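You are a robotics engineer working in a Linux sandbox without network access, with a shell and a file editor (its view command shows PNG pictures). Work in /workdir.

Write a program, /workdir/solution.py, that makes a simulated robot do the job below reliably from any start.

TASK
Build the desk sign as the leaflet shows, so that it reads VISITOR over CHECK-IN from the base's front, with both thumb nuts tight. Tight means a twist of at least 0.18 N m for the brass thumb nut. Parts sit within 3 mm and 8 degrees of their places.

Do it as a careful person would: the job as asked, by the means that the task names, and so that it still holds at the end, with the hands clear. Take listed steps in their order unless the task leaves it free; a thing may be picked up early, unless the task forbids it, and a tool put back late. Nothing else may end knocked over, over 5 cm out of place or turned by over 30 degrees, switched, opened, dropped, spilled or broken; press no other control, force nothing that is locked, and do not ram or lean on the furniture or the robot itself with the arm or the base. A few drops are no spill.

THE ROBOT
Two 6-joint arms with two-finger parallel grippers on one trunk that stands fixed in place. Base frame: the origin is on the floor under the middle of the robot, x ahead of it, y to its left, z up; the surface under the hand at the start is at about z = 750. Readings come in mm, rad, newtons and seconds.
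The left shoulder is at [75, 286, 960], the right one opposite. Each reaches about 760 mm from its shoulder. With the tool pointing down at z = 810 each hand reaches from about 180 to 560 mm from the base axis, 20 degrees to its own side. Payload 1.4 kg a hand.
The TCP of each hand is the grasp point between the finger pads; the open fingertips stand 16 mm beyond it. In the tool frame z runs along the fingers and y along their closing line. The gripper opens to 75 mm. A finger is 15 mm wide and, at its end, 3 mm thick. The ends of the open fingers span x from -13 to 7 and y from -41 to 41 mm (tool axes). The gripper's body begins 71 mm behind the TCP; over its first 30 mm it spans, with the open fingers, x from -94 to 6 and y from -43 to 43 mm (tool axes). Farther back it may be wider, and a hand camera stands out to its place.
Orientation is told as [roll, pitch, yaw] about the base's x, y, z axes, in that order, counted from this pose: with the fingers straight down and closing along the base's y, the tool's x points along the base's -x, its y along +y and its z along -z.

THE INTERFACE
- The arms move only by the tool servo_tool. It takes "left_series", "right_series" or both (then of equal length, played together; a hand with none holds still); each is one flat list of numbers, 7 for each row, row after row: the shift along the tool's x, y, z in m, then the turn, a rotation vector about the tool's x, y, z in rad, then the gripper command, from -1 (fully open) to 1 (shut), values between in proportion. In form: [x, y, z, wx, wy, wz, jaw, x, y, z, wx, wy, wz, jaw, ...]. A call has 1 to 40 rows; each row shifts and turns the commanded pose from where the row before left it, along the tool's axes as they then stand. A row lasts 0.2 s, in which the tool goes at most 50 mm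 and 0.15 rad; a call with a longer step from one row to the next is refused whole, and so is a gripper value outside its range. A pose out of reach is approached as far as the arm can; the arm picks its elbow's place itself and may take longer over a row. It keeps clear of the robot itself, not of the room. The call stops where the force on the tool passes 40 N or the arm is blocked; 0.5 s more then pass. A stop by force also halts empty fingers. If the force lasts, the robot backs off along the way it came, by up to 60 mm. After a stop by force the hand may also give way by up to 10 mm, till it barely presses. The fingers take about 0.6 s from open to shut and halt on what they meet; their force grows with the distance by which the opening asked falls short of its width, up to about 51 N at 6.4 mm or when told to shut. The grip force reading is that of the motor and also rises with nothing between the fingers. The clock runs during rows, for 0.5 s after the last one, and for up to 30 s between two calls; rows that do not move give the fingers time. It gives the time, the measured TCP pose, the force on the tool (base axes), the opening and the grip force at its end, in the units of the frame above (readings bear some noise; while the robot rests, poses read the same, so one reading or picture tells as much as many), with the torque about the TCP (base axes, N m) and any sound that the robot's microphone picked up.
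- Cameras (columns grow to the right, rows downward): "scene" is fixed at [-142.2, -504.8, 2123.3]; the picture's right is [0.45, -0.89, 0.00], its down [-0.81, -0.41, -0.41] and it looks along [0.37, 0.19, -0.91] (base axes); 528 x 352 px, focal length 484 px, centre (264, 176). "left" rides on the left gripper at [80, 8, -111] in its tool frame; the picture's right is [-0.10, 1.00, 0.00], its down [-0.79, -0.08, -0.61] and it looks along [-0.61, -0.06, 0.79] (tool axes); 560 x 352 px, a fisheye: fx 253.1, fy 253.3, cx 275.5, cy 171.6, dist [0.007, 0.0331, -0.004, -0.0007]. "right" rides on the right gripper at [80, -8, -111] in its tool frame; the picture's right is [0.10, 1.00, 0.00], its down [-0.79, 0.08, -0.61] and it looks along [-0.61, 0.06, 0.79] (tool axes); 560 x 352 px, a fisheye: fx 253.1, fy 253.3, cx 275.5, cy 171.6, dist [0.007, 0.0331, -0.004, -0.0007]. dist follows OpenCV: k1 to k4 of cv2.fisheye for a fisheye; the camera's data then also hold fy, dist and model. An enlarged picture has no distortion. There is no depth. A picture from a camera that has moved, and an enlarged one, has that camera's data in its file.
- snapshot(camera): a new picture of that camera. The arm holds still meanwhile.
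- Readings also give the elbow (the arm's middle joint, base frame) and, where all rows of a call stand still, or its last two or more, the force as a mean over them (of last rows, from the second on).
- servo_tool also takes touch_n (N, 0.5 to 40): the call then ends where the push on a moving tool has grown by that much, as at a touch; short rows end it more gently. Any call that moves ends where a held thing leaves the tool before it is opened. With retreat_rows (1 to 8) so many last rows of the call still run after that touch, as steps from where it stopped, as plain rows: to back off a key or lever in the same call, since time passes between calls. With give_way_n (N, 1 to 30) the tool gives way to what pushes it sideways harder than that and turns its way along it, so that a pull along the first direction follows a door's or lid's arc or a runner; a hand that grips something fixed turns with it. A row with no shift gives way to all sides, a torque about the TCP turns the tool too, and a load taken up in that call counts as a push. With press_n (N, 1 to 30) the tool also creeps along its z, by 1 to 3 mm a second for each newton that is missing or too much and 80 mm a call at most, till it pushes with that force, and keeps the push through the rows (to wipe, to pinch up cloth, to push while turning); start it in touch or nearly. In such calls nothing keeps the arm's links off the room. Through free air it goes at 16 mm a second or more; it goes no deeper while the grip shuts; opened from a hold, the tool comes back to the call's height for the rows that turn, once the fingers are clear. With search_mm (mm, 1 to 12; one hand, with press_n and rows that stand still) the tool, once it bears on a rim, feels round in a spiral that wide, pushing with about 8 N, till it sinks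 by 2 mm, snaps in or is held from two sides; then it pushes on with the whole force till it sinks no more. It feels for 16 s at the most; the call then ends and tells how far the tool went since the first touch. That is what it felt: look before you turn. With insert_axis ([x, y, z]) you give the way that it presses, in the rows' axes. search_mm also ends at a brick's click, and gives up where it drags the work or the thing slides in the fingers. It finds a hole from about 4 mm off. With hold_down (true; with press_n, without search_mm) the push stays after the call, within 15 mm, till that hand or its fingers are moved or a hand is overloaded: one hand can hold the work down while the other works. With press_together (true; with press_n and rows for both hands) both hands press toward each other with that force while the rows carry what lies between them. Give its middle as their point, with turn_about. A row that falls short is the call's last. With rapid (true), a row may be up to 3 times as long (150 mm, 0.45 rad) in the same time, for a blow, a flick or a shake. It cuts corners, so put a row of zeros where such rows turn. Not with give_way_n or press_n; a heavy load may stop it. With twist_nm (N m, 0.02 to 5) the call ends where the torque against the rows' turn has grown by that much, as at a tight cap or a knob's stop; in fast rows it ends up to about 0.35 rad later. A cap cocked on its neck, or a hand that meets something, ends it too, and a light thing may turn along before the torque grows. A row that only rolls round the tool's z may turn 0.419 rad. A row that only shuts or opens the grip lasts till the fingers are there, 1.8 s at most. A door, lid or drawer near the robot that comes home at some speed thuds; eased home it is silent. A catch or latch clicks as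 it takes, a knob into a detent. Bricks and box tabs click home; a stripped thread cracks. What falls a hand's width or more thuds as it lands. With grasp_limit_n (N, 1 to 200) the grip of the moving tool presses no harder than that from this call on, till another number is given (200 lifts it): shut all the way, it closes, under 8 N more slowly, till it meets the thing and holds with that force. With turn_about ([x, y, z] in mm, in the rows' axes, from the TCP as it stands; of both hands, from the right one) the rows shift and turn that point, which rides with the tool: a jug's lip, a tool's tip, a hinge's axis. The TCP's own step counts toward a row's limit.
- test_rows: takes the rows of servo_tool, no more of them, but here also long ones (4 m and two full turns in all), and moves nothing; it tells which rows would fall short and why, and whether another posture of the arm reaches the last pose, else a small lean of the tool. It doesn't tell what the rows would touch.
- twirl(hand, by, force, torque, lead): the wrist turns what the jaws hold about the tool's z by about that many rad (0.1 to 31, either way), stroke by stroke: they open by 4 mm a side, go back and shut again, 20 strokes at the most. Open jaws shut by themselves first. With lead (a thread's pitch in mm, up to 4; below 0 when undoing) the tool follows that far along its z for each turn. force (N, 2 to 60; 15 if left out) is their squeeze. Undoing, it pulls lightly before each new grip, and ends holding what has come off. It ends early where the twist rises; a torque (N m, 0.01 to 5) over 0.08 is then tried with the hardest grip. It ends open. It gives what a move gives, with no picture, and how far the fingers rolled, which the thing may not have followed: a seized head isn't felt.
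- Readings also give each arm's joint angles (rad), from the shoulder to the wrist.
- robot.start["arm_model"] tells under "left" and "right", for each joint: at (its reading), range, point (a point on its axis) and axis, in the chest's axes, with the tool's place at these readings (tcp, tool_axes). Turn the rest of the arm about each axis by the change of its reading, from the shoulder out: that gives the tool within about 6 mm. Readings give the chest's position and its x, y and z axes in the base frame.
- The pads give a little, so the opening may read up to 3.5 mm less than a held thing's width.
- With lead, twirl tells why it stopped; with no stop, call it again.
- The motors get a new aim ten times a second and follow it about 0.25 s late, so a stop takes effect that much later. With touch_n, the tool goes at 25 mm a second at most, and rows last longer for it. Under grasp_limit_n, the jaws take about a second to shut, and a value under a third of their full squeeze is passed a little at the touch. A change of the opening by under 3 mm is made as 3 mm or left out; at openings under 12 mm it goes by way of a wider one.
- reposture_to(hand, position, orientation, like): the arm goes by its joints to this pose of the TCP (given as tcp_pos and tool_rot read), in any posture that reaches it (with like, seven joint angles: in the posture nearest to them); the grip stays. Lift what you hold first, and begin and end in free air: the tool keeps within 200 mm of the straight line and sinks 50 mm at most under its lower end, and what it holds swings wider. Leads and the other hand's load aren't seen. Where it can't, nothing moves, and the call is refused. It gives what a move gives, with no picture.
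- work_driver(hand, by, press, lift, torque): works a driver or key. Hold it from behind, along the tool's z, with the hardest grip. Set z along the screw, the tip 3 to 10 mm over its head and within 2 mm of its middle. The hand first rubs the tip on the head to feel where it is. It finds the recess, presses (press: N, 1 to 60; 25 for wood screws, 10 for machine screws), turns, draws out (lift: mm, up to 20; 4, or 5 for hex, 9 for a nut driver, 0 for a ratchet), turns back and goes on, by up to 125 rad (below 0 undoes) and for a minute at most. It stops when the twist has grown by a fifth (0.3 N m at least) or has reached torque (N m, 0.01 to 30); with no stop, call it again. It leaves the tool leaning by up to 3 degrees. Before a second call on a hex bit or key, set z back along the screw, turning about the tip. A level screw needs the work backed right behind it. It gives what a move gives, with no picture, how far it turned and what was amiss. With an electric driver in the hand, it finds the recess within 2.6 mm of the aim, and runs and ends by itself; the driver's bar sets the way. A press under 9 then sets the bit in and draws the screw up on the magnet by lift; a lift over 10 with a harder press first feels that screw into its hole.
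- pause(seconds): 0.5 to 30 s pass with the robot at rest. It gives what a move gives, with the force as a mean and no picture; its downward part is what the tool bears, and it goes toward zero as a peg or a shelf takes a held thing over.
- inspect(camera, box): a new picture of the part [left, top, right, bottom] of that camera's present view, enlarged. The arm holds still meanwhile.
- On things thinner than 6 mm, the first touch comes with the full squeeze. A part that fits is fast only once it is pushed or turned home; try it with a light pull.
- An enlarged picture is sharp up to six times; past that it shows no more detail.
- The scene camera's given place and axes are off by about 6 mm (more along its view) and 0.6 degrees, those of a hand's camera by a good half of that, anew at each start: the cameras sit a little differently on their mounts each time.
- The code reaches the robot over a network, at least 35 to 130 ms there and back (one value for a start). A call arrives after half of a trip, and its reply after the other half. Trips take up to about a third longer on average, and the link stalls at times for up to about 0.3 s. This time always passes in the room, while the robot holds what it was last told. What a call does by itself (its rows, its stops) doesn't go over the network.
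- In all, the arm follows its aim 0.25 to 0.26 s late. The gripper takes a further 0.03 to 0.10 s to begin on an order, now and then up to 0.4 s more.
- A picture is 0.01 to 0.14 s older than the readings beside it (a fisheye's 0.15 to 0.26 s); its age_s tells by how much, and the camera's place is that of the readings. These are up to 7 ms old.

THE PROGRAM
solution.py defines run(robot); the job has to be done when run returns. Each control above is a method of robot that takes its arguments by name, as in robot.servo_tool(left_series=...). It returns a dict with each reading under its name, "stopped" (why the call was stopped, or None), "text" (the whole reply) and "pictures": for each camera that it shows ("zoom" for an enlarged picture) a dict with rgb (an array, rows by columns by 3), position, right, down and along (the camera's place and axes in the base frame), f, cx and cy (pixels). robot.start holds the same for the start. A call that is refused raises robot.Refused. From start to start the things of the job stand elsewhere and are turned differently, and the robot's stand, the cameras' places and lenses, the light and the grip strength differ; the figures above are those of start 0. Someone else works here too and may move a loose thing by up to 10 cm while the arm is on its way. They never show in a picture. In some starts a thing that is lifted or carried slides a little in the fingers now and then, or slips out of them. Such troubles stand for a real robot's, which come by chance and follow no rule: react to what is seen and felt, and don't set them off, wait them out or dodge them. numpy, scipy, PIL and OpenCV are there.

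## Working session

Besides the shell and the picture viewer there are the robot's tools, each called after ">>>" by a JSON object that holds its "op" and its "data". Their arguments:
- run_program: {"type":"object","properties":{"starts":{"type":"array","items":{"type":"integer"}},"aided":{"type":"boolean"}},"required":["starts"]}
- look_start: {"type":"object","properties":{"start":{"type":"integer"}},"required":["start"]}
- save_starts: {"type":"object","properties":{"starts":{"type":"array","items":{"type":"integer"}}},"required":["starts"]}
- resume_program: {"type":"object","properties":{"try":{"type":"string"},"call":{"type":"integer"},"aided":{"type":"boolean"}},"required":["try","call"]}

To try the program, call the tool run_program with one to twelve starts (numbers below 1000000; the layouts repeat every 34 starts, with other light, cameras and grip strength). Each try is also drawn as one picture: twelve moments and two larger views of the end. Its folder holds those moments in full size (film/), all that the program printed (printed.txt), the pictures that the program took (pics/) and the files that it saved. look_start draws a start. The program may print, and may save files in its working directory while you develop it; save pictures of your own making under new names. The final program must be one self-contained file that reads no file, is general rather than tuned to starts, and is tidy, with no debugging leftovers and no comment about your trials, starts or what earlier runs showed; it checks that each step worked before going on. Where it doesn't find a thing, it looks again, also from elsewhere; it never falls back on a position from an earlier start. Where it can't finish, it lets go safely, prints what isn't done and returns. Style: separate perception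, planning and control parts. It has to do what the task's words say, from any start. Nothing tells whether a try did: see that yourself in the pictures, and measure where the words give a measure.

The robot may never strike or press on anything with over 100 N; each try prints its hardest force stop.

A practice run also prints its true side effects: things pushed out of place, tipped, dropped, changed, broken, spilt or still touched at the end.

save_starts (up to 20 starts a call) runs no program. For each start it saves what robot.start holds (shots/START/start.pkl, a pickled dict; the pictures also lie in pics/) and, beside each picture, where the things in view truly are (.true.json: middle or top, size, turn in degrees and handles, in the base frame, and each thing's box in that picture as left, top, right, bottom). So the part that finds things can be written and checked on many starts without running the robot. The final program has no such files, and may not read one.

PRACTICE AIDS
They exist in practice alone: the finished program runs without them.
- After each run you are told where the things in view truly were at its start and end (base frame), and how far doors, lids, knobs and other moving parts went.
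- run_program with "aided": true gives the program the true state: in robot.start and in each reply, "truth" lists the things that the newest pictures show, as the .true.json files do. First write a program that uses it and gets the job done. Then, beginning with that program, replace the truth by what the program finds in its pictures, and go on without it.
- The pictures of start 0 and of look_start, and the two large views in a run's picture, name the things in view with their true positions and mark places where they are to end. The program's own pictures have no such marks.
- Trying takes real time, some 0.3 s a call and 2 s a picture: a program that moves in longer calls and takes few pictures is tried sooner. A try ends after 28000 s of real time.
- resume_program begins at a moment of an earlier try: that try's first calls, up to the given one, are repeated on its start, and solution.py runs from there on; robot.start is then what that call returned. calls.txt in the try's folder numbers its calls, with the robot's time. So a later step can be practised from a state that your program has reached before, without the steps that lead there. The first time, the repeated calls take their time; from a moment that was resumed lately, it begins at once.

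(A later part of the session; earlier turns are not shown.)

```bash
cd /workdir; cat src/00_head.py src/10_geometry.py src/20_arm.py src/30_shapes.py
```

```text
"""Build the desk sign: VISITOR over CHECK-IN, both thumb nuts tight.

Parts: geometry and models, perception, planning, control, the job.
Lengths are in mm, angles in rad, poses are 4 x 4 matrices in the robot's base frame.
"""
import copy
import functools
import itertools
from collections import Counter, namedtuple

import cv2
import numpy as np
from scipy import ndimage
from scipy.sparse import coo_matrix
from scipy.sparse.csgraph import connected_components
from scipy.spatial import ConvexHull, cKDTree
from scipy.spatial.transform import Rotation


class Trouble(Exception):
    """A step didn't work out; `thing` is no longer where it was thought to be."""

    def __init__(self, message, thing=None):
        super().__init__(message)
        self.thing = thing


# ======================================================================================
# Geometry
# ======================================================================================

DEG = np.pi / 180
UP = np.array([0.0, 0.0, 1.0])
FINGERS_DOWN = np.diag([-1.0, 1.0, -1.0])


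def rot_x(angle):
    c, s = np.cos(angle), np.sin(angle)
    return np.array([[1, 0, 0], [0, c, -s], [0, s, c]])


def rot_y(angle):
    c, s = np.cos(angle), np.sin(angle)
    return np.array([[c, 0, s], [0, 1, 0], [-s, 0, c]])


def rot_z(angle):
    c, s = np.cos(angle), np.sin(angle)
    return np.array([[c, -s, 0], [s, c, 0], [0, 0, 1]])


def rotation(vector):
    return cv2.Rodrigues(np.array(vector, float))[0]


def rotation_vector(matrix):
    return Rotation.from_matrix(matrix[:3, :3]).as_rotvec()


def frame(axes=None, origin=(0, 0, 0)):
    pose = np.eye(4)
    if axes is not None:
        pose[:3, :3] = axes
    pose[:3, 3] = origin
    return pose


def shift(x, y, z):
    return frame(None, (x, y, z))


def inverse(pose):
    return frame(pose[:3, :3].T, -pose[:3, :3].T @ pose[:3, 3])


def transform(pose, points):
    return np.asarray(points, float) @ pose[:3, :3].T + pose[:3, 3]


def twist_frame(twist):
    return frame(rotation(twist[:3]), twist[3:])


def nudged(pose, twist):
    """The pose turned about its own origin and shifted, both along the base's axes."""
    return frame(rotation(twist[:3]) @ pose[:3, :3], pose[:3, 3] + twist[3:])


def difference(start, goal):
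    """The twist by which `start` has to be nudged to become `goal`."""
    return np.r_[rotation_vector(goal[:3, :3] @ start[:3, :3].T), goal[:3, 3] - start[:3, 3]]


def raised(pose, height):
    return shift(0, 0, height) @ pose


def heading(vector):
    return np.arctan2(vector[1], vector[0])


def unit(vectors):
    return vectors / np.maximum(np.linalg.norm(vectors, axis=-1, keepdims=True), 1e-12)


def tool_down(position, yaw, pitch=0.0, roll=0.0):
    return frame(rot_z(yaw) @ rot_y(pitch) @ rot_x(roll) @ FINGERS_DOWN, position)


def box_corners(low, high):
    return np.array(list(itertools.product(*zip(low, high))), float)


def circle(radius, height, count, centre=(0, 0)):
    angles = (np.arange(count) + 0.5) * 2 * np.pi / count
    return np.c_[centre[0] + radius * np.cos(angles), centre[1] + radius * np.sin(angles),
                 np.full(count, float(height))]


class Solid:
    """A convex body, given by its corners."""

    def __init__(self, corners):
        self.corners = np.array(corners, float)
        self.planes = np.unique(ConvexHull(self.corners).equations.round(5), axis=0)

    @classmethod
    def box(cls, low, high):
        return cls(box_corners(low, high))

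    @classmethod
    def cylinder(cls, radius, bottom, top, centre=(0, 0)):
        return cls(np.r_[circle(radius, bottom, 12, centre), circle(radius, top, 12, centre)])

    def distance(self, points):
        """How far points lie outside the nearest face's plane; negative inside."""
        return (points @ self.planes[:, :3].T + self.planes[:, 3]).max(axis=-1)

    def hides(self, eye, points, margin=0.0):
        """Which sight lines from the eye to the points pass through the body."""
        outside = self.planes[:, :3] @ eye + self.planes[:, 3] - margin
        rate = (points - eye) @ self.planes[:, :3].T
        crossing = -outside / np.where(np.abs(rate) < 1e-9, 1e-9, rate)
        enters = np.where(rate <= -1e-9, crossing, 0).max(axis=-1)
        leaves = np.where(rate > -1e-9, crossing, 1).min(axis=-1)
        return enters < np.minimum(leaves, 1)


# ======================================================================================
# Models: the arms
# ======================================================================================

UPPER_ARM, FOREARM, WRIST_LINK, ELBOW_BEND = 264.0, 252.24, 74.0, 1.811
WRIST_TO_TCP = np.array([44.0, 0.0, 166.3])
JOINT_LOW = np.array([-2.2, -1.536, 0.035, -1.536, -1.536, -2.059])
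JOINT_HIGH = np.array([2.2, 2.059, 3.054, 1.536, 1.536, 2.059])
MAX_GAP = 75.0


class Arm:
    """Kinematics of one arm, and how its true pose departs from the one that is read.

    Joints: azimuth, shoulder, elbow, wrist pitch, wrist roll, spin. The errors are joint
    offsets, the foot's place, the camera's mount, sag under gravity and backlash.
    """

    OFFSET, FOOT, MOUNT, SAG, PLAY = (slice(0, 6), slice(6, 12), slice(12, 18), slice(18, 25),
                                      slice(25, 31))
    TYPICAL = np.r_[np.zeros(25), np.array([-0.15, 0, 0, 0, -0.1, -0.05]) * DEG]
    SPREAD = np.r_[[2 * DEG] * 6, [0.6 * DEG] * 3, [6.0] * 3, [0.22 * DEG] * 3, 2.2, 2.2, 4.5,
                   [0.8 * DEG] * 7, [0.08 * DEG] * 6]

    def __init__(self, side, mount):
        self.side = side
        self.foot = np.array([60.0, -300.0 if side == "right" else 300.0, 960.0])
        self.mount = mount
        self.errors = self.TYPICAL.copy()

    @staticmethod
    def _slopes(joints):
        """How far the upper arm, the forearm and the wrist link point below the level."""
        return np.cumsum(joints[1:4]) - [np.pi / 2, ELBOW_BEND, np.pi / 2]

    def skeleton(self, joints):
        """Places of the shoulder, the elbow and the two wrist joints."""
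        slopes = self._slopes(joints)
        links = np.array([UPPER_ARM, FOREARM, WRIST_LINK])
        out = 20 + np.r_[0, np.cumsum(links * np.cos(slopes))]
        down = np.r_[0, np.cumsum(links * np.sin(slopes))]
        return self.foot + np.c_[out * np.cos(joints[0]), out * np.sin(joints[0]), -down]

    def forward(self, joints):
        pitch = self._slopes(joints)[2] - np.pi / 2
        axes = tool_down((0, 0, 0), joints[0], pitch, joints[4])[:3, :3] @ rot_z(joints[5])
        return frame(axes, self.skeleton(joints)[3] + axes @ WRIST_TO_TCP)

    def backward(self, poses):
        """Joints for read poses, regardless of their ranges; NaN where they are too far."""
        axes = poses[..., :3, :3]
        x, y, z = np.moveaxis(poses[..., :3, 3] - axes @ WRIST_TO_TCP - self.foot, -1, 0)
        azimuth = np.arctan2(y, x)
        cos, sin = np.cos(azimuth)[..., None], np.sin(azimuth)[..., None]
        ahead = cos * axes[..., 0, :] + sin * axes[..., 1, :]
        aside = cos * axes[..., 1, :] - sin * axes[..., 0, :]
        pitch = np.arctan2(-ahead[..., 2], -axes[..., 2, 2])
        roll, spin = np.arcsin(np.clip(aside[..., 2], -1, 1)), np.arctan2(aside[..., 0], aside[..., 1])
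        out, down = np.hypot(x, y) - 20 + WRIST_LINK * np.sin(pitch), -z - WRIST_LINK * np.cos(pitch)
        cosine = (out**2 + down**2 - UPPER_ARM**2 - FOREARM**2) / (2 * UPPER_ARM * FOREARM)
        bend = np.arccos(np.where(np.abs(cosine) > 1, np.nan, cosine))
        shoulder = np.pi / 2 + np.arctan2(down, out) - np.arctan2(
            FOREARM * np.sin(bend), UPPER_ARM + FOREARM * cosine)
        elbow = bend - np.pi / 2 + ELBOW_BEND
        return np.stack([azimuth, shoulder, elbow, pitch + np.pi - shoulder - elbow, roll, spin], -1)

    def point_rates(self, joints, point):
        """How fast a point of the tool moves with each joint."""
        places = [transform(self.forward(joints + step), point) for step in np.eye(7, 6) * 1e-4]
        return (np.array(places[:6]) - places[6]) / 1e-4

    def _bending(self, joints, preload, errors):
        """How far the joints truly lie beyond their readings."""
        slopes = self._slopes(joints)
        upper, fore, hand = np.cos(slopes) * [1, 1, np.cos(joints[4])]
        sideways = np.sin(slopes[2]) * np.sin(joints[4])
        loads = errors[self.SAG] * [upper, fore, hand, fore, hand, hand, sideways]
        sag = np.array([0, loads[:3].sum(), loads[3:5].sum(), loads[5], loads[6], 0])
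        return errors[self.OFFSET] + sag + errors[self.PLAY] * preload

    def _footing(self, errors):
        return shift(*self.foot) @ twist_frame(errors[self.FOOT]) @ shift(*-self.foot)

    def true_tool(self, joints, preload=0.0, errors=None):
        errors = self.errors if errors is None else errors
        return self._footing(errors) @ self.forward(joints + self._bending(joints, preload, errors))

    def true_mount(self, errors=None):
        return self.mount @ twist_frame((self.errors if errors is None else errors)[self.MOUNT])

    def true_camera(self, joints, preload=0.0, errors=None):
        return self.true_tool(joints, preload, errors) @ self.true_mount(errors)

    def camera_response(self, joints, preload):
        """The camera's twist, in its own axes, for one spread of each error."""
        back = inverse(self.true_camera(joints, preload))
        moved = [back @ self.true_camera(joints, preload, self.errors + step)
                 for step in np.diag(self.SPREAD) * 0.01]
        return np.array([np.r_[rotation_vector(m), m[:3, 3]] for m in moved]).T / 0.01

    def rough_joints(self, tools):
        """About the joint readings at which the tool truly has these poses."""
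        return self.backward(inverse(self._footing(self.errors)) @ tools) - self.errors[self.OFFSET]

    def joints_for(self, tool, preload=0.0, margin=0.03):
        """Joint readings at which the tool truly has this pose; None if out of reach."""
        joints = bent = self.backward(inverse(self._footing(self.errors)) @ tool)
        if np.isnan(bent).any():
            return None
        for _ in range(3):
            joints = bent - self._bending(joints, preload, self.errors)
        return joints if joint_room(joints) > margin else None


def joint_room(joints):
    """How far the joints are from the nearest end of range, or from a stretched elbow."""
    stretch = joints[..., 2] - (ELBOW_BEND - np.pi / 2) - 0.12
    return np.minimum(np.minimum(joints - JOINT_LOW, JOINT_HIGH - joints).min(-1), stretch)

# ======================================================================================
# Models: the things of the job and the gripper
# ======================================================================================
# Every part's x points away from the reader, its y to the reader's left and its z up.

DESK = 750.0
TILE = np.array([12.0, 30.0, 48.0])
SLOT_SIZE, SLOT_PITCH, SLOT_DEPTH = (13.2, 31.2), 34.0, 7.0
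LOWER_ROW, UPPER_ROW = "CHECK-IN", "VISITOR"
HALF_LENGTH, POST_Y = 168.0, 152.0
PLATE_TOP, BASE_TOP = 6.0, 22.0
POST_STEPS = ((8.5, 63.5), (6.0, 119.5), (3.0, 143.5))
POST_TIP = POST_STEPS[-1][1]
NUT_HEAD, NUT_COLLAR, NUT_SEAT = (12.7, -3.0, 8.0), (9.5, -8.0, -3.0), 137.5
TRAY_TOP, TRAY_FLOOR, CRADLE_TOP = 11.0, 5.0, 14.0

BLUE, WARM, BRASS, BRIGHT, DARK = range(5)
Edges = namedtuple("Edges", "points along inward cue")


def join_edges(parts):
    parts = [Edges(np.zeros((0, 3)), np.zeros((0, 3)), np.zeros((0, 3)), np.zeros(0, int)), *parts]
    return Edges(*(np.concatenate(column) for column in zip(*parts)))


def line_edge(start, end, inward, cue, step=3.0, trim=1.5):
    start, end = np.array(start, float), np.array(end, float)
    length = np.linalg.norm(end - start)
    along = (end - start) / length
    count = max(2, int(length / step))
    points = start + np.linspace(trim, length - trim, count)[:, None] * along
    return Edges(points, np.tile(along, (count, 1)), np.tile(inward, (count, 1)) * 1.0,
                 np.full(count, cue))


def ring_edge(radius, height, centre, cue, outside=False, count=16):
    points = circle(radius, height, count, centre)
    radial = circle(1, 0, count)
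    return Edges(points, np.cross(UP, radial), radial if outside else -radial, np.full(count, cue))


def box_outline(eye, low, high, cue, step, bevel=0.0):
    """The edges of a box that bound it as seen from the eye."""
    bounds, axes, parts = np.array([low, high], float), np.eye(3), []
    facing = np.array([eye < bounds[0], eye > bounds[1]])
    for a, b, c in ((0, 1, 2), (0, 2, 1), (1, 2, 0)):
        for i, j in itertools.product((0, 1), (0, 1)):
            if facing[i, a] != facing[j, b]:
                inward = (1 - 2 * i) * axes[a] + (1 - 2 * j) * axes[b]
                corner = bounds[i, a] * axes[a] + bounds[j, b] * axes[b] + bevel * inward
                parts.append(line_edge(corner + bounds[0, c] * axes[c],
                                       corner + bounds[1, c] * axes[c], inward, cue, step))
    return parts


def cylinder_outline(eye, radius, bottom, top, centre, cue, step=3.0):
    offset = eye[:2] - centre
    if np.linalg.norm(offset) < radius + 3:
        return []
    parts = []
    for side in (-1, 1):
        angle = heading(offset) + side * np.arccos(radius / np.linalg.norm(offset))
        radial = np.array([np.cos(angle), np.sin(angle), 0])
        foot = np.r_[centre, 0] + radius * radial
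        parts.append(line_edge(foot + bottom * UP, foot + top * UP, -radial, cue, step))
    return parts


def slot_y(index, count):
    return ((count - 1) / 2 - index) * SLOT_PITCH


def slot_rims(count, height):
    x, y = np.array(SLOT_SIZE) / 2
    parts = []
    for middle in slot_y(np.arange(count), count):
        for s in (-1, 1):
            parts.append(line_edge((s * x, middle - y, height), (s * x, middle + y, height),
                                   (s, 0, 0), BRIGHT, 5.0, 3.0))
            parts.append(line_edge((-x, middle + s * y, height), (x, middle + s * y, height),
                                   (0, s, 0), BRIGHT, 3.0, 2.5))
    return parts


class Thing:
    """A rigid part: its pose, its convex pieces and the edges by which it is seen."""

    solids = ()
    roughness = 0.12

    def __init__(self, pose):
        self.pose = pose

    @property
    def bulk(self):
        """The pieces that a hand keeps clear of."""
        return self.solids

    @property
    def corners(self):
        return transform(self.pose, np.concatenate([solid.corners for solid in self.solids]))

    @property
    def place(self):
        return self.pose[:3, 3]

    def distance(self, points):
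        local = transform(inverse(self.pose), points)
        return np.min([solid.distance(local) for solid in self.solids], axis=0)


class Tile(Thing):
    """Its origin is its middle; the letter is on the face toward -x."""

    solids = (Solid.box(-TILE / 2, TILE / 2),)
    radius, colour, name = 30.0, "blue", "a tile"
    core = box_corners((-2, -9, -17), (2, 9, 17))
    letter, held = None, False

    @property
    def aliases(self):
        """Turns that leave it looking the same, as far as is known."""
        same = self.letter is None or self.letter in SAME_UPSIDE_DOWN
        return [np.eye(4), *[frame(rot_x(np.pi))] * same]

    def pose_like(self, other):
        """Of the poses in which it fills the same room, the one most like another."""
        poses = [self.pose @ np.diag([x, y, x * y, 1]) for x in (1, -1) for y in (1, -1)]
        return max(poses, key=lambda pose: np.trace(pose[:3, :3].T @ other[:3, :3]))

    def outline(self, eye):
        parts = box_outline(eye, -TILE / 2, TILE / 2, BLUE, 2.0 if self.held else 3.0, 0.2)
        if self.held and np.all(np.abs(eye[1:]) > TILE[1:] / 2):
            corner = np.r_[0, np.sign(eye[1:]) * (TILE[1:] / 2 - 0.2)]
            lower = 1 + np.argmin(self.pose[2, 1:3] * np.sign(eye[1:]))
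            inward = -corner * (np.arange(3) != lower)
            parts.append(line_edge(corner - (6, 0, 0), corner + (6, 0, 0), unit(inward), DARK, 1.5))
        return join_edges(parts)


class Nut(Thing):
    """Its origin is its middle; z runs from the collar to the knurled head."""

    solids = (Solid.cylinder(*NUT_HEAD), Solid.cylinder(*NUT_COLLAR))
    radius, colour, name, roughness = 16.0, "brass", "a thumb nut", 0.4
    core = circle(8, 3, 8)
    aliases = [frame(rot_z(angle * DEG)) for angle in range(0, 360, 15)]

    def pose_like(self, other):
        """Its pose with its y level, so that the fingers can close along it."""
        axis = self.pose[:3, 2]
        level = unit(np.cross(UP, axis)) if abs(axis[2]) < 0.9999 else other[:3, 1] * (1, 1, 0)
        return frame(np.c_[np.cross(unit(level), axis), unit(level), axis], self.place)

    def outline(self, eye):
        parts = []
        for radius, bottom, top in (NUT_HEAD, NUT_COLLAR):
            parts += cylinder_outline(eye, radius, bottom, top, (0, 0), BRASS, 2.0)
            for height, up in ((bottom, -1), (top, 1)):
                ring = ring_edge(radius, height, (0, 0), BRASS, count=32)
                bounds = ((eye[2] - height) * up > 0) != (((ring.points - eye) * ring.inward).sum(1) > 0)
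                ring = ring._replace(inward=ring.inward - up * UP)
                parts.append(Edges(*(column[bounds] for column in ring)))
        edges = join_edges(parts)
        beyond = eye + 2 * (edges.points - 0.5 * edges.inward - eye)
        bounds = ~np.any([solid.hides(eye, beyond) for solid in self.solids], axis=0)
        return Edges(*(column[bounds] for column in edges))


class Tray(Thing):
    """A flat block with a grid of slots and the peg for a nut."""

    solids = (Solid.box((-100, -85, 0), (100, 85, TRAY_TOP)),
              *(Solid.cylinder(2.5, TRAY_TOP, TRAY_TOP + 9, (-75, y)) for y in (-52, 0)))
    slots = [(x, y) for x in (75, 0) for y in (-52, 0, 52)] + [(-75, 52)]
    radius = 135.0


class Cradle(Thing):
    """A plate with two bars, across which the rails lie side by side."""

    solids = (Solid.box((-52, -98, 0), (52, 98, 4)),
              *(Solid.box((-52, y - 8, 0), (52, y + 8, CRADLE_TOP)) for y in (-90, 90)))
    radius = 115.0


class Leaflet(Thing):
    """A leaning board; its origin is the middle of its foot."""

    face = frame(rot_y(30 * DEG))
    solids = (Solid(np.r_[transform(face, box_corners((0, -212, 0), (6, 212, 308))),
                          box_corners((0, -212, 0), (170, 212, 0))]),)
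    radius = 380.0
    plan_middle, plan_half = np.array([0, -100, 51.0]), np.array([0, 92.4, 22.4])

    def outline(self, eye):
        """The edges of the sign's dark plan, which is printed at the lower right."""
        ways = np.array([(0, -1, -1), (0, 1, -1), (0, 1, 1), (0, -1, 1)])
        corners = transform(self.face, self.plan_middle + ways * self.plan_half)
        return join_edges([line_edge(a, b, corners.mean(0) - (a + b) / 2, DARK, 5.0)
                           for a, b in zip(corners, np.roll(corners, 1, 0))])


class Stand(Thing):
    """The slab on which the robot's arms stand; it reaches over the desk's edge."""

    bounds = ((-100, -435, 800), (160, 435, 860))
    solids = (Solid.box(*bounds), Solid.cylinder(60, 860, 1010, (60, -300)),
              Solid.cylinder(60, 860, 1010, (60, 300)))
    radius = 1200.0

    def outline(self, eye):
        edges = join_edges(box_outline(eye, *self.bounds, DARK, 15.0))
        return Edges(*(column[edges.points[:, 0] > 90] for column in edges))


class Base(Thing):
    """Its origin is on the desk, under the middle of the row of slots."""

    radius = 230.0
    posts = [(0.0, -POST_Y), (0.0, POST_Y)]
    strip = ((-20, -HALF_LENGTH, PLATE_TOP), (20, HALF_LENGTH, BASE_TOP))
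    solids = (Solid.box(*strip), Solid.box((-45, -172, 0), (45, 172, PLATE_TOP)),
              *(Solid.cylinder(radius, BASE_TOP, top, post)
                for post in posts for radius, top in POST_STEPS))
    bulk = (*solids, *(Solid.cylinder(6, BASE_TOP, POST_TIP, post) for post in posts))
    row, height = LOWER_ROW, BASE_TOP
    rims = slot_rims(len(row), height)

    def outline(self, eye):
        parts = box_outline(eye, *self.strip, WARM, 8.0) + self.rims
        for post in self.posts:
            bottom = BASE_TOP
            for radius, top in POST_STEPS:
                parts += cylinder_outline(eye, radius, bottom, top - 1, post, WARM)
                bottom = top
        return join_edges(parts)


class Rail(Thing):
    """Its origin is the middle of its underside."""

    radius, colour, row = 170.0, "wood", UPPER_ROW
    core = np.c_[np.tile((-9, 9), 12), np.linspace(-160, 160, 24), np.full(24, 9)]
    aliases = [np.eye(4), frame(rot_z(np.pi))]

    def __init__(self, pose, slotted):
        super().__init__(pose)
        self.slotted, self.name = slotted, "the slotted rail" if slotted else "the top rail"
        self.seat = POST_STEPS[0 if slotted else 1][1]
        self.height, self.hole = (14.0, 6.65) if slotted else (10.0, 3.75)
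        self.bounds = ((-14, -HALF_LENGTH, 0), (14, HALF_LENGTH, self.height))
        self.solids = (Solid.box(*self.bounds),)
        self.rims = [ring_edge(self.hole, self.height, post, BRIGHT, True) for post in Base.posts]
        if slotted:
            self.rims += slot_rims(len(self.row), self.height)

    def outline(self, eye):
        return join_edges(box_outline(eye, *self.bounds, WARM, 8.0) + self.rims)


class Fingertips(Thing):
    """The open fingers as their own camera sees them; they tell how it is mounted."""

    def __init__(self, picture):
        self.picture = picture

    @property
    def pose(self):
        return self.picture.tool

    def outline(self, eye):
        parts = []
        for s in (-1, 1):
            parts += [line_edge((6.9, s * 40.15, 12), (7, s * 43.65, -8), (0, -s, 0), DARK, 2, 0),
                      line_edge((7, s * 46.8, -18), (7, s * 57.7, -44), (0, -s, 0), DARK, 2.8, 0),
                      line_edge((-14.2, s * 37.5, 6), (-30.2, s * 37.5, -18), (0, s, 0), DARK, 2.8, 0),
                      line_edge((5.9, s * 38.5, 16), (5.9, s * 39.3, 16), (0, 0, -1), DARK, 0.25, 0)]
        return join_edges(parts)


FINGER_SECTIONS = ((16, -8, 3), (-10, -26, 6.5), (-48, -58, 22), (-60, -94, 23))


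@functools.lru_cache(maxsize=None)
def gripper_solids(gap):
    """The fingers and the body, in the tool's frame."""
    def slab(z, back, thickness, side):
        return [(x, side * (gap / 2 + t), z) for x in (back, 7) for t in (0, thickness)]

    fingers = [Solid(slab(*lower, side) + slab(*upper, side))
               for side in (-1, 1) for lower, upper in zip(FINGER_SECTIONS, FINGER_SECTIONS[1:])]
    width = max(43, gap / 2 + 23)
    return fingers + [Solid.box((-94, -width, -101), (7, width, -60)),
                      Solid.cylinder(32, -200, -101, (-44, 0))]


def arc(centre, radii, start, end):
    angles = np.linspace(start, end, 24) * DEG
    return list(np.c_[np.cos(angles), np.sin(angles)] * radii + centre)


STROKES = {
    "-": [[(-5, 0), (5, 0)]],
    "C": [arc((1, 0), (8.3, 11.7), 35, 325)],
    "E": [[(7, 11.5), (-6.5, 11.5), (-6.5, -11.5), (7, -11.5)], [(-6.5, 0), (4.5, 0)]],
    "H": [[(-7.3, 11.5), (-7.3, -11.5)], [(7.3, 11.5), (7.3, -11.5)], [(-7.3, 0), (7.3, 0)]],
    "I": [[(0, 11.5), (0, -11.5)]],
    "K": [[(-6.5, 11.5), (-6.5, -11.5)], [(7.3, 11.5), (-6.5, -2)], [(-2, 2), (7.5, -11.5)]],
    "N": [[(-7.3, -11.5), (-7.3, 11.5), (7.3, -11.5), (7.3, 11.5)]],
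    "O": [arc((0, 0), (8.3, 11.7), 0, 360)],
    "R": [[(-6, -11.5), (-6, 11.5), *arc((1, 5.7), 5.8, 90, -90), (-6, 0)], [(0, 0), (7, -11.5)]],
    "S": [arc((0, 5.8), (6.5, 5.8), 25, 270) + arc((0, -5.8), (6.5, 5.8), 90, -155)],
    "T": [[(-8, 11.5), (8, 11.5)], [(0, 11.5), (0, -11.5)]],
    "V": [[(-8.3, 11.5), (0, -11.5), (8.3, 11.5)]],
}
SAME_UPSIDE_DOWN = "-HINOS"
```

```bash
cd /workdir; cat src/40_picture.py src/45_adjust.py src/55_letters.py
```

```text
# ======================================================================================
# Perception: pictures
# ======================================================================================

CUE_WEIGHTS = np.array([[-1, 0, 1], [1, 0, -1], [0, 1, -1], [1 / 3] * 3, [-1 / 3] * 3], np.float32)
CUE_LEVEL = np.array([0.1, 0.25, 0.45, -9, -9])
CUE_CONTRAST = np.array([0.15, 0.18, 0.25, 0.12, 0.3])

Sighting = namedtuple("Sighting", "picture thing points normals expected")


def camera_pose(data):
    u, _, vt = np.linalg.svd(np.array([data["right"], data["down"], data["along"]], float).T)
    return frame(u @ vt, data["position"])


def sample(image, pixels):
    """Values of an image at pixel places of any shape."""
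    count = pixels.size // 2
    flat = np.resize(np.clip(pixels, -9, 9999).astype(np.float32), (count // 1000 + 1, 1000, 2))
    values = cv2.remap(image.astype(np.float32), flat, None, cv2.INTER_LINEAR)
    return values.reshape(-1, *image.shape[2:])[:count].reshape(pixels.shape[:-1] + image.shape[2:])


class Picture:
    """A picture of a hand camera, with the arm's state in which it was taken."""

    def __init__(self, data, arm, command, gap, white):
        self.rgb = np.asarray(data["rgb"], np.uint8)
        self.arm, self.gap = arm, gap
        self.focal = np.array([data["f"], data.get("fy", data["f"])], float)
        self.centre = np.array([data["cx"], data["cy"]], float) - 0.5
        self.distortion = np.array(data["dist"]) if data.get("model") == "fisheye" else None
        self.joints = arm.backward(camera_pose(data) @ inverse(arm.mount))
        self.preload = np.clip((command - self.joints) / 0.003, -1, 1)
        self.white = white
        self.wobble = np.zeros(6)
        self.masks = {}
        self.response = None
        self.update()

    def update(self):
        self.pose = self.arm.true_camera(self.joints, self.preload) @ twist_frame(self.wobble)
        self.tool = self.pose @ inverse(self.arm.true_mount())
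        self.eye = self.pose[:3, 3]

    def seen_from(self, joints):
        """The same lens in another posture, for working out what it would show."""
        view = copy.copy(self)
        view.joints, view.wobble = joints, np.zeros(6)
        view.update()
        return view

    def _bent(self, angles):
        return angles * np.polyval(np.r_[self.distortion[::-1], 1], angles**2)

    def project(self, points):
        return self.pixels((points - self.eye) @ self.pose[:3, :3])

    def pixels(self, local):
        """Where points show that are given in the camera's axes."""
        if self.distortion is None:
            scale = 1 / np.maximum(local[..., 2], 1e-3)
        else:
            radius = np.maximum(np.hypot(local[..., 0], local[..., 1]), 1e-9)
            scale = self._bent(np.minimum(np.arctan2(radius, local[..., 2]), 1.6)) / radius
        return local[..., :2] * scale[..., None] * self.focal + self.centre

    def rays(self, pixels):
        """Unit sight lines in the camera's axes."""
        plane = (pixels - self.centre) / self.focal
        if self.distortion is None:
            return unit(np.concatenate([plane, np.ones_like(plane[..., :1])], -1))
        radius = np.linalg.norm(plane, axis=-1, keepdims=True)
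        table = np.linspace(0, 1.5, 600)
        angle = np.interp(radius, self._bent(table), table)
        return np.concatenate([unit(plane) * np.sin(angle), np.cos(angle)], -1)

    def on_level(self, pixels, height):
        """Where the sight lines of these pixels come down to a height."""
        rays = self.rays(pixels) @ self.pose[:3, :3].T
        return self.eye + rays * (height - self.eye[2]) / np.minimum(rays[..., 2:], -1e-3)

    def in_frame(self, pixels, border=3):
        inside = np.all((pixels >= border) & (pixels < np.array(self.rgb.shape[1::-1]) - border), -1)
        if self.distortion is not None:
            inside &= np.linalg.norm(pixels - self.centre, axis=-1) < 284 - border
        return inside

    def behind_gripper(self, points, margin):
        eye = self.arm.true_mount()[:3, 3]
        local = transform(inverse(self.tool), points)
        return np.any([s.hides(eye, local, margin) for s in gripper_solids(round(self.gap))], 0)

    def logs(self):
        """Logarithms of the colours; the desk is neutral."""
        return np.log(cv2.GaussianBlur(self.rgb.astype(np.float32), (0, 0), 0.7) + 6) - self.white

    def mask(self, name):
        if name not in self.masks:
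            self.masks[name] = getattr(self, "_mask_" + name)().astype(np.uint8)
        return self.masks[name]

    def _mask_open(self):
        height, width = self.rgb.shape[:2]
        pixels = np.stack(np.meshgrid(np.arange(1.5, width, 4), np.arange(1.5, height, 4)), -1)
        far = transform(self.pose, 500 * self.rays(pixels))
        free = self.in_frame(pixels, 1) & ~self.behind_gripper(far, 3.0)
        return cv2.resize(free.astype(np.uint8), (width, height), interpolation=cv2.INTER_NEAREST)

    def _mask_blue(self):
        blue = (self.logs() @ CUE_WEIGHTS[BLUE] > 0.21).astype(np.uint8)
        disc = cv2.getStructuringElement(cv2.MORPH_ELLIPSE, (int(self.focal[0] / 80) * 2 + 1,) * 2)
        return ndimage.binary_fill_holes(cv2.morphologyEx(blue, cv2.MORPH_CLOSE, disc))

    def _mask_brass(self):
        red, green, blue = np.moveaxis(self.logs(), 2, 0)
        return (green - blue > 0.6) & (green - blue > 1.3 * (red - green))

    def _mask_wood(self):
        return (self.logs() @ CUE_WEIGHTS[WARM] > 0.27) & (self.mask("brass") == 0)

    def shows(self, name, points):
        """Whether the points are in view, and whether they have that colour there."""
        return self.shows_at(name, self.project(points))

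    def shows_at(self, name, pixels):
        pixels = np.rint(pixels).astype(int)
        column = np.clip(pixels[..., 0], 0, self.rgb.shape[1] - 1)
        row = np.clip(pixels[..., 1], 0, self.rgb.shape[0] - 1)
        seen = (column == pixels[..., 0]) & (row == pixels[..., 1])
        seen &= self.mask("open")[row, column] > 0
        return seen, seen & (self.mask(name)[row, column] > 0)

    def hidden(self, points, things, margin=0.5):
        hidden = np.zeros(points.shape[:-1], bool)
        for thing in things:
            back = inverse(thing.pose)
            eye, local = transform(back, self.eye), transform(back, points)
            near = np.linalg.norm(np.cross(unit(local - eye), eye), axis=-1) < thing.radius + 2
            if near.any():
                for solid in thing.solids:
                    hidden[near] |= solid.hides(eye, local[near], margin)
        return hidden

    def sight(self, thing, reach, others=()):
        """Find the thing's edges within `reach` mm of where they are expected."""
        edges = thing.outline(transform(inverse(thing.pose), self.eye))
        points = transform(thing.pose, edges.points)
        pixels = self.project(points)
        keep = self.in_frame(pixels, 5)
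        if keep.any() and thing.solids:
            keep[keep] = ~(self.behind_gripper(points[keep], 1.0)
                           | self.hidden(points[keep], [thing], -0.4)
                           | self.hidden(points[keep], [o for o in others if o is not thing]))
        edges, points, pixels = Edges(*(c[keep] for c in edges)), points[keep], pixels[keep]
        if not keep.any():
            return Sighting(self, thing, points, points, 0)
        axes = thing.pose[:3, :3].T
        along = unit(self.project(points + 0.1 * edges.along @ axes) - pixels)
        across = along[:, ::-1] * [1, -1]
        inner = self.project(points + 0.1 * edges.inward @ axes) - pixels
        across *= np.where((inner * across).sum(1) < 0, -1, 1)[:, None]
        distance = np.linalg.norm(points - self.eye, axis=1)
        window = np.clip(reach * self.focal[0] / distance, 1.5, 40)
        offset, found = self._search(pixels, across, window, edges.cue)
        pixels = pixels + offset[:, None] * across
        normals = unit(np.cross(self.rays(pixels), self.rays(pixels + along)))
        normals /= np.hypot(0.4 / self.focal[0], thing.roughness / distance)[:, None]
        return Sighting(self, thing, edges.points[found], normals[found], len(points))

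    def _search(self, pixels, across, window, cue):
        """The step of the right kind along each search line, to a fraction of a pixel."""
        steps = np.arange(-np.ceil(window.max()) - 3, np.ceil(window.max()) + 3.1, 0.5)
        lines = pixels[:, None] + steps[:, None] * across[:, None]
        along = across[:, None, ::-1] * [1, -1]
        colours = sample(self.rgb, np.stack([lines - along, lines, lines + along])).mean(0)
        slope = np.linalg.norm(ndimage.gaussian_filter1d(colours, 1.6, axis=1, order=1), axis=2)
        level = np.einsum("ijk,ik->ij", np.log(colours + 6) - self.white, CUE_WEIGHTS[cue])
        level = ndimage.gaussian_filter1d(level, 1.0, axis=1)
        inner, outer = np.roll(level, -3, 1), np.roll(level, 3, 1)
        good = (slope >= np.roll(slope, 1, 1)) & (slope > np.roll(slope, -1, 1)) & (slope > 1.0)
        good &= (inner - outer > CUE_CONTRAST[cue, None]) & (inner > CUE_LEVEL[cue, None])
        if cue[0] == BLUE:
            good &= np.roll(sample(self.mask("blue"), lines), 5, 1) < 0.5
        good &= (np.abs(steps) <= window[:, None]) & self.in_frame(lines, 2)
        score = good * np.sqrt(slope) * (inner - outer) * np.exp(-(steps / window[:, None])**2)
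        best, rows = np.clip(score.argmax(1), 1, len(steps) - 2), np.arange(len(pixels))
        before, peak, after = (slope[rows, best + k] for k in (-1, 0, 1))
        fraction = (before - after) / np.minimum(2 * (before - 2 * peak + after), -1e-6)
        return steps[best] + 0.5 * np.clip(fraction, -1, 1), good[rows, best]


def balance_white(pictures):
    """The colour cast of one camera, from the bright grey surfaces below it."""
    casts = []
    for picture in pictures:
        logs = picture.logs()[10:130, 150:410].reshape(-1, 3) + picture.white
        logs = logs[logs.mean(1) > np.median(logs.mean(1))]
        casts.append(np.median(logs - logs[:, 1:2], axis=0))
    return np.median(casts, axis=0).astype(np.float32)


# ======================================================================================
# Perception: fitting arms and things to what is seen
# ======================================================================================

WOBBLE = np.r_[[0.08 * DEG] * 3, [0.35] * 3]
FREE = np.r_[[30 * DEG] * 3, [30.0] * 3]
LEVEL = np.r_[1e-5, 1e-5, 30 * DEG, 30.0, 30.0, 10.0]
ON_LEVEL = np.r_[LEVEL[:5], 1e-3]
UPRIGHT = np.r_[0.3 * DEG, 0.3 * DEG, 30 * DEG, 30.0, 30.0, 3.0]
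SPOT_HEIGHT, SPOT_SPREAD = DESK + 28, 6.0


def spread_along(pose, spread):
    """A spread that is given in a pose's own axes."""
    return np.kron(np.eye(2), pose[:3, :3]) * spread


def misfit(sighting):
    """Errors of a sighting, and how they change with the camera's and the thing's twist."""
    picture, thing = sighting.picture, sighting.thing
    world = transform(thing.pose, sighting.points)
    local = (world - picture.eye) @ picture.pose[:3, :3]
    normals = sighting.normals / np.linalg.norm(local, axis=1, keepdims=True)
    turned = normals @ picture.pose[:3, :3].T
    return ((normals * local).sum(1), -np.c_[np.cross(local, normals), normals],
            np.c_[np.cross(world - thing.place, turned), turned])


def agreement(sightings):
    """About the share of the expected edge points that were found where they belong."""
    good = sum(np.exp(-(misfit(s)[0] / 3)**2).sum() for s in sightings if len(s.points))
    return good / max(sum(s.expected for s in sightings), 1)


def adjust(sightings, loose, arms=(), wobble=WOBBLE, rounds=4, tolerance=1.5):
    """Robust least squares over arm errors, single pictures' poses and things' poses.

    `loose` maps each thing that may move to its expected pose and the spread about it: six
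    numbers for the base's axes, or a matrix whose columns are the twists of one spread.
    """
    loose = {thing: (pose, np.diag(spread) if spread.ndim == 1 else spread)
             for thing, (pose, spread) in loose.items()}
    sightings = [s for s in sightings if len(s.points)]
    pictures = [] if wobble is None else list(dict.fromkeys(s.picture for s in sightings))
    columns, size = {}, 0
    for key, count in [*((a, len(Arm.SPREAD)) for a in arms), *((k, 6) for k in [*pictures, *loose])]:
        columns[key] = np.arange(size, size + count)
        size += count
    for _ in range(rounds):
        matrix, gradient = np.eye(size), np.zeros(size)
        for arm in arms:
            gradient[columns[arm]] = (arm.errors - Arm.TYPICAL) / Arm.SPREAD
        for picture in pictures:
            gradient[columns[picture]] = picture.wobble / wobble
        for thing, (expected, spread) in loose.items():
            gradient[columns[thing]] = np.linalg.solve(spread, difference(expected, thing.pose))
        for sighting in sightings:
            picture, thing = sighting.picture, sighting.thing
            errors, by_camera, by_thing = misfit(sighting)
            blocks = []
            if isinstance(thing, Fingertips):
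                blocks.append((columns[picture.arm][Arm.MOUNT], by_camera * Arm.SPREAD[Arm.MOUNT]))
            else:
                if picture in columns:
                    blocks.append((columns[picture], by_camera * wobble))
                if picture.arm in columns:
                    if picture.response is None:
                        picture.response = picture.arm.camera_response(picture.joints, picture.preload)
                    blocks.append((columns[picture.arm], by_camera @ picture.response))
                if thing in loose:
                    blocks.append((columns[thing], by_thing @ loose[thing][1]))
            if not blocks:
                continue
            index = np.concatenate([b[0] for b in blocks])
            slopes = np.concatenate([b[1] for b in blocks], axis=1)
            weighted = slopes.T / (1 + (errors / tolerance)**2)
            matrix[np.ix_(index, index)] += weighted @ slopes
            gradient[index] += weighted @ errors
        step = -np.linalg.solve(matrix, gradient)
        for arm in arms:
            arm.errors = arm.errors + step[columns[arm]] * Arm.SPREAD
        for picture in pictures:
            picture.wobble = picture.wobble + step[columns[picture]] * wobble
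            picture.update()
        for thing, (_, spread) in loose.items():
            thing.pose = nudged(thing.pose, spread @ step[columns[thing]])


def refine(thing, pictures, others, reaches, spread=FREE, far=480.0):
    """Fit a thing's pose to its edges in pictures whose poses stay; gives the agreement."""
    pictures = [p for p in pictures if np.linalg.norm(p.eye - thing.place) < far]
    expected, sightings = thing.pose, []
    for reach in reaches:
        sightings = [p.sight(thing, reach, others) for p in pictures]
        adjust(sightings, {thing: (expected, spread)}, wobble=None, rounds=3, tolerance=max(1.5, reach))
    return agreement(sightings)


def sight_fingers(arm, pictures):
    """Fit the camera's mount to the fingers, which stay dark while all else changes."""
    picture = copy.copy(pictures[0])
    picture.rgb = np.sort([p.rgb for p in pictures], axis=0)[-2]
    for reach in (9, 5, 2.5, 1.5):
        sighting = picture.sight(Fingertips(picture), reach)
        adjust([sighting], {}, [arm], tolerance=max(1.5, 2 * reach))
    for other in pictures:
        other.update()
    return sighting


def tile_spots(picture):
    """Middles of the blue patches that have a tile's size, as pixels."""
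    count, labels, stats, middles = cv2.connectedComponentsWithStats(picture.mask("blue"))
    cut = np.bincount(labels[picture.mask("open") == 0], minlength=count) > 0
    distance = np.linalg.norm(picture.on_level(middles, SPOT_HEIGHT) - picture.eye, axis=1)
    area = stats[:, cv2.CC_STAT_AREA] * (distance / picture.focal[0])**2
    return middles[~cut & (distance < 520) & (area > 250) & (area < 2200)]


def align_roughly(arm, pictures):
    """Fit an arm's errors so that the tiles fall on the same spots in all its pictures."""
    spots = [tile_spots(p) for p in pictures]
    owner = np.concatenate([np.full(len(s), i) for i, s in enumerate(spots)])
    responses = [p.pose[:3, :3] @ arm.camera_response(p.joints, p.preload).reshape(2, 3, -1)
                 for p in pictures]
    free = np.ones(len(Arm.SPREAD), bool)
    free[Arm.MOUNT] = False
    rise = np.zeros(len(owner))
    for width in (22, 18, 15, 12, 10, 8, 6, 5, 4, 4, 3, 3):
        places, slopes, leans = [], [], []
        for picture, pixels, (turn, move) in zip(pictures, spots, responses):
            rays = picture.on_level(pixels, SPOT_HEIGHT) - picture.eye
            motion = move + np.cross(turn.T, rays[:, None]).transpose(0, 2, 1)
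            motion -= (rays / rays[:, 2:])[:, :, None] * motion[:, 2:]
            places.append((picture.eye + rays)[:, :2])
            slopes.append(motion[:, :2] * free)
            leans.append(SPOT_SPREAD * rays[:, :2] / rays[:, 2:])
        places, slopes, leans = map(np.concatenate, (places, slopes, leans))
        lifted = places + leans * rise[:, None]
        first, second = cKDTree(lifted).query_pairs(3 * width, output_type="ndarray").T
        weights = np.exp(-((lifted[first] - lifted[second])**2).sum(1) / (2 * width**2))
        weights *= owner[first] != owner[second]
        links = coo_matrix((weights > 0.3, (first, second)), (len(owner),) * 2).toarray()
        count, group = connected_components(links, directed=False)
        slopes = np.concatenate([slopes, leans[:, :, None] * np.eye(count)[group][:, None]], axis=2)
        slopes = slopes[first] - slopes[second]
        weighted = (slopes * weights[:, None, None] / (3 * width**2)).reshape(-1, slopes.shape[2]).T
        matrix = np.eye(len(weighted)) + weighted @ slopes.reshape(-1, len(weighted))
        gradient = np.r_[free * (arm.errors - Arm.TYPICAL) / Arm.SPREAD, np.zeros(count)]
        step = -np.linalg.solve(matrix, gradient + weighted @ (places[first] - places[second]).ravel())
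        arm.errors = arm.errors + step[:len(free)] * Arm.SPREAD
        rise = step[len(free):][group]
        for picture in pictures:
            picture.update()


# ======================================================================================
# Perception: the letters
# ======================================================================================

FACE_STEP, GLYPH_HALF, GLYPH_PLAY = 0.5, np.array([12.0, 16.5]), 2.5
HALF_TURNS = frame(rot_x(np.pi)), frame(rot_z(np.pi))


def face_points(half):
    """A grid on a tile's letter face: rows downward, columns to the reader's right."""
    right, down = np.meshgrid(*(np.arange(-h, h + 0.1, FACE_STEP) for h in half))
    return np.stack([np.full_like(right, -TILE[0] / 2 - 0.7), -right, -down], -1)


@functools.lru_cache(maxsize=None)
def glyph(letter):
    spots = -face_points(GLYPH_HALF)[..., 1:] * [1, -1]
    lines = [np.linspace(a, b, 40) for stroke in STROKES[letter] for a, b in zip(stroke, stroke[1:])]
    distance = cKDTree(np.concatenate(lines)).query(spots)[0]
    return (1 / (1 + np.exp((distance - 2.2) / 0.4))).astype(np.float32)


def face_view(picture, pose, others):
    """A tile's letter face as it would look from straight ahead, and the pixels per mm in the
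    worse direction; None if it can't be seen."""
    points = transform(pose, face_points(GLYPH_HALF + GLYPH_PLAY))
    probes, way = points[10:-9:8, 10:-9:8], picture.eye - pose[:3, 3]
    facing = -unit(way) @ pose[:3, 0]
    if facing < 0.2 or not np.all(picture.shows("open", probes)[0] & ~picture.hidden(probes, others)):
        return None, 0.0
    red = sample(picture.rgb[..., 0], picture.project(points))
    return red, facing * picture.focal[0] / np.linalg.norm(way)


def marking(view):
    """How much the brightest marks on a face stand out."""
    low, high = np.percentile(view[12:-12, 12:-12] + 6, (30, 96))
    return np.log(high / low)


def guess_face(tile, pictures, others):
    """Turn a tile's frame so that the face that more likely bears the letter is toward -x."""
    def evidence(pose):
        views = [face_view(picture, pose, others) for picture in pictures]
        view, detail = max(views, key=lambda view: view[1])
        return detail * (min(marking(view), 0.7) - 0.35) if detail else 0.0

    tile.pose = max((tile.pose, tile.pose @ HALF_TURNS[1]), key=evidence)


def read_face(tile, picture, others):
    """The letter on a tile's -x face and whether it is upside down there; "" for a blank
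    face, None if it can't be told."""
    seen = Tile(tile.pose)
    refine(seen, [picture], others, (4, 2), np.r_[[1 * DEG] * 3, 2.0, 2.0, 1.0])
    view, detail = face_view(picture, seen.pose, others)
    if detail < 0.8:
        return None, False
    if marking(view) < 0.25:
        return "", False
    scores = sorted((cv2.matchTemplate(np.rot90(view, 2 * turned).copy(), glyph(letter),
                                       cv2.TM_CCOEFF_NORMED).max(), letter, turned)
                    for letter in STROKES for turned in range(1 + (letter not in SAME_UPSIDE_DOWN)))
    (second, _, _), (best, letter, turned) = scores[-2:]
    return (letter if best > 0.7 and best > second + 0.04 else None), bool(turned)
```

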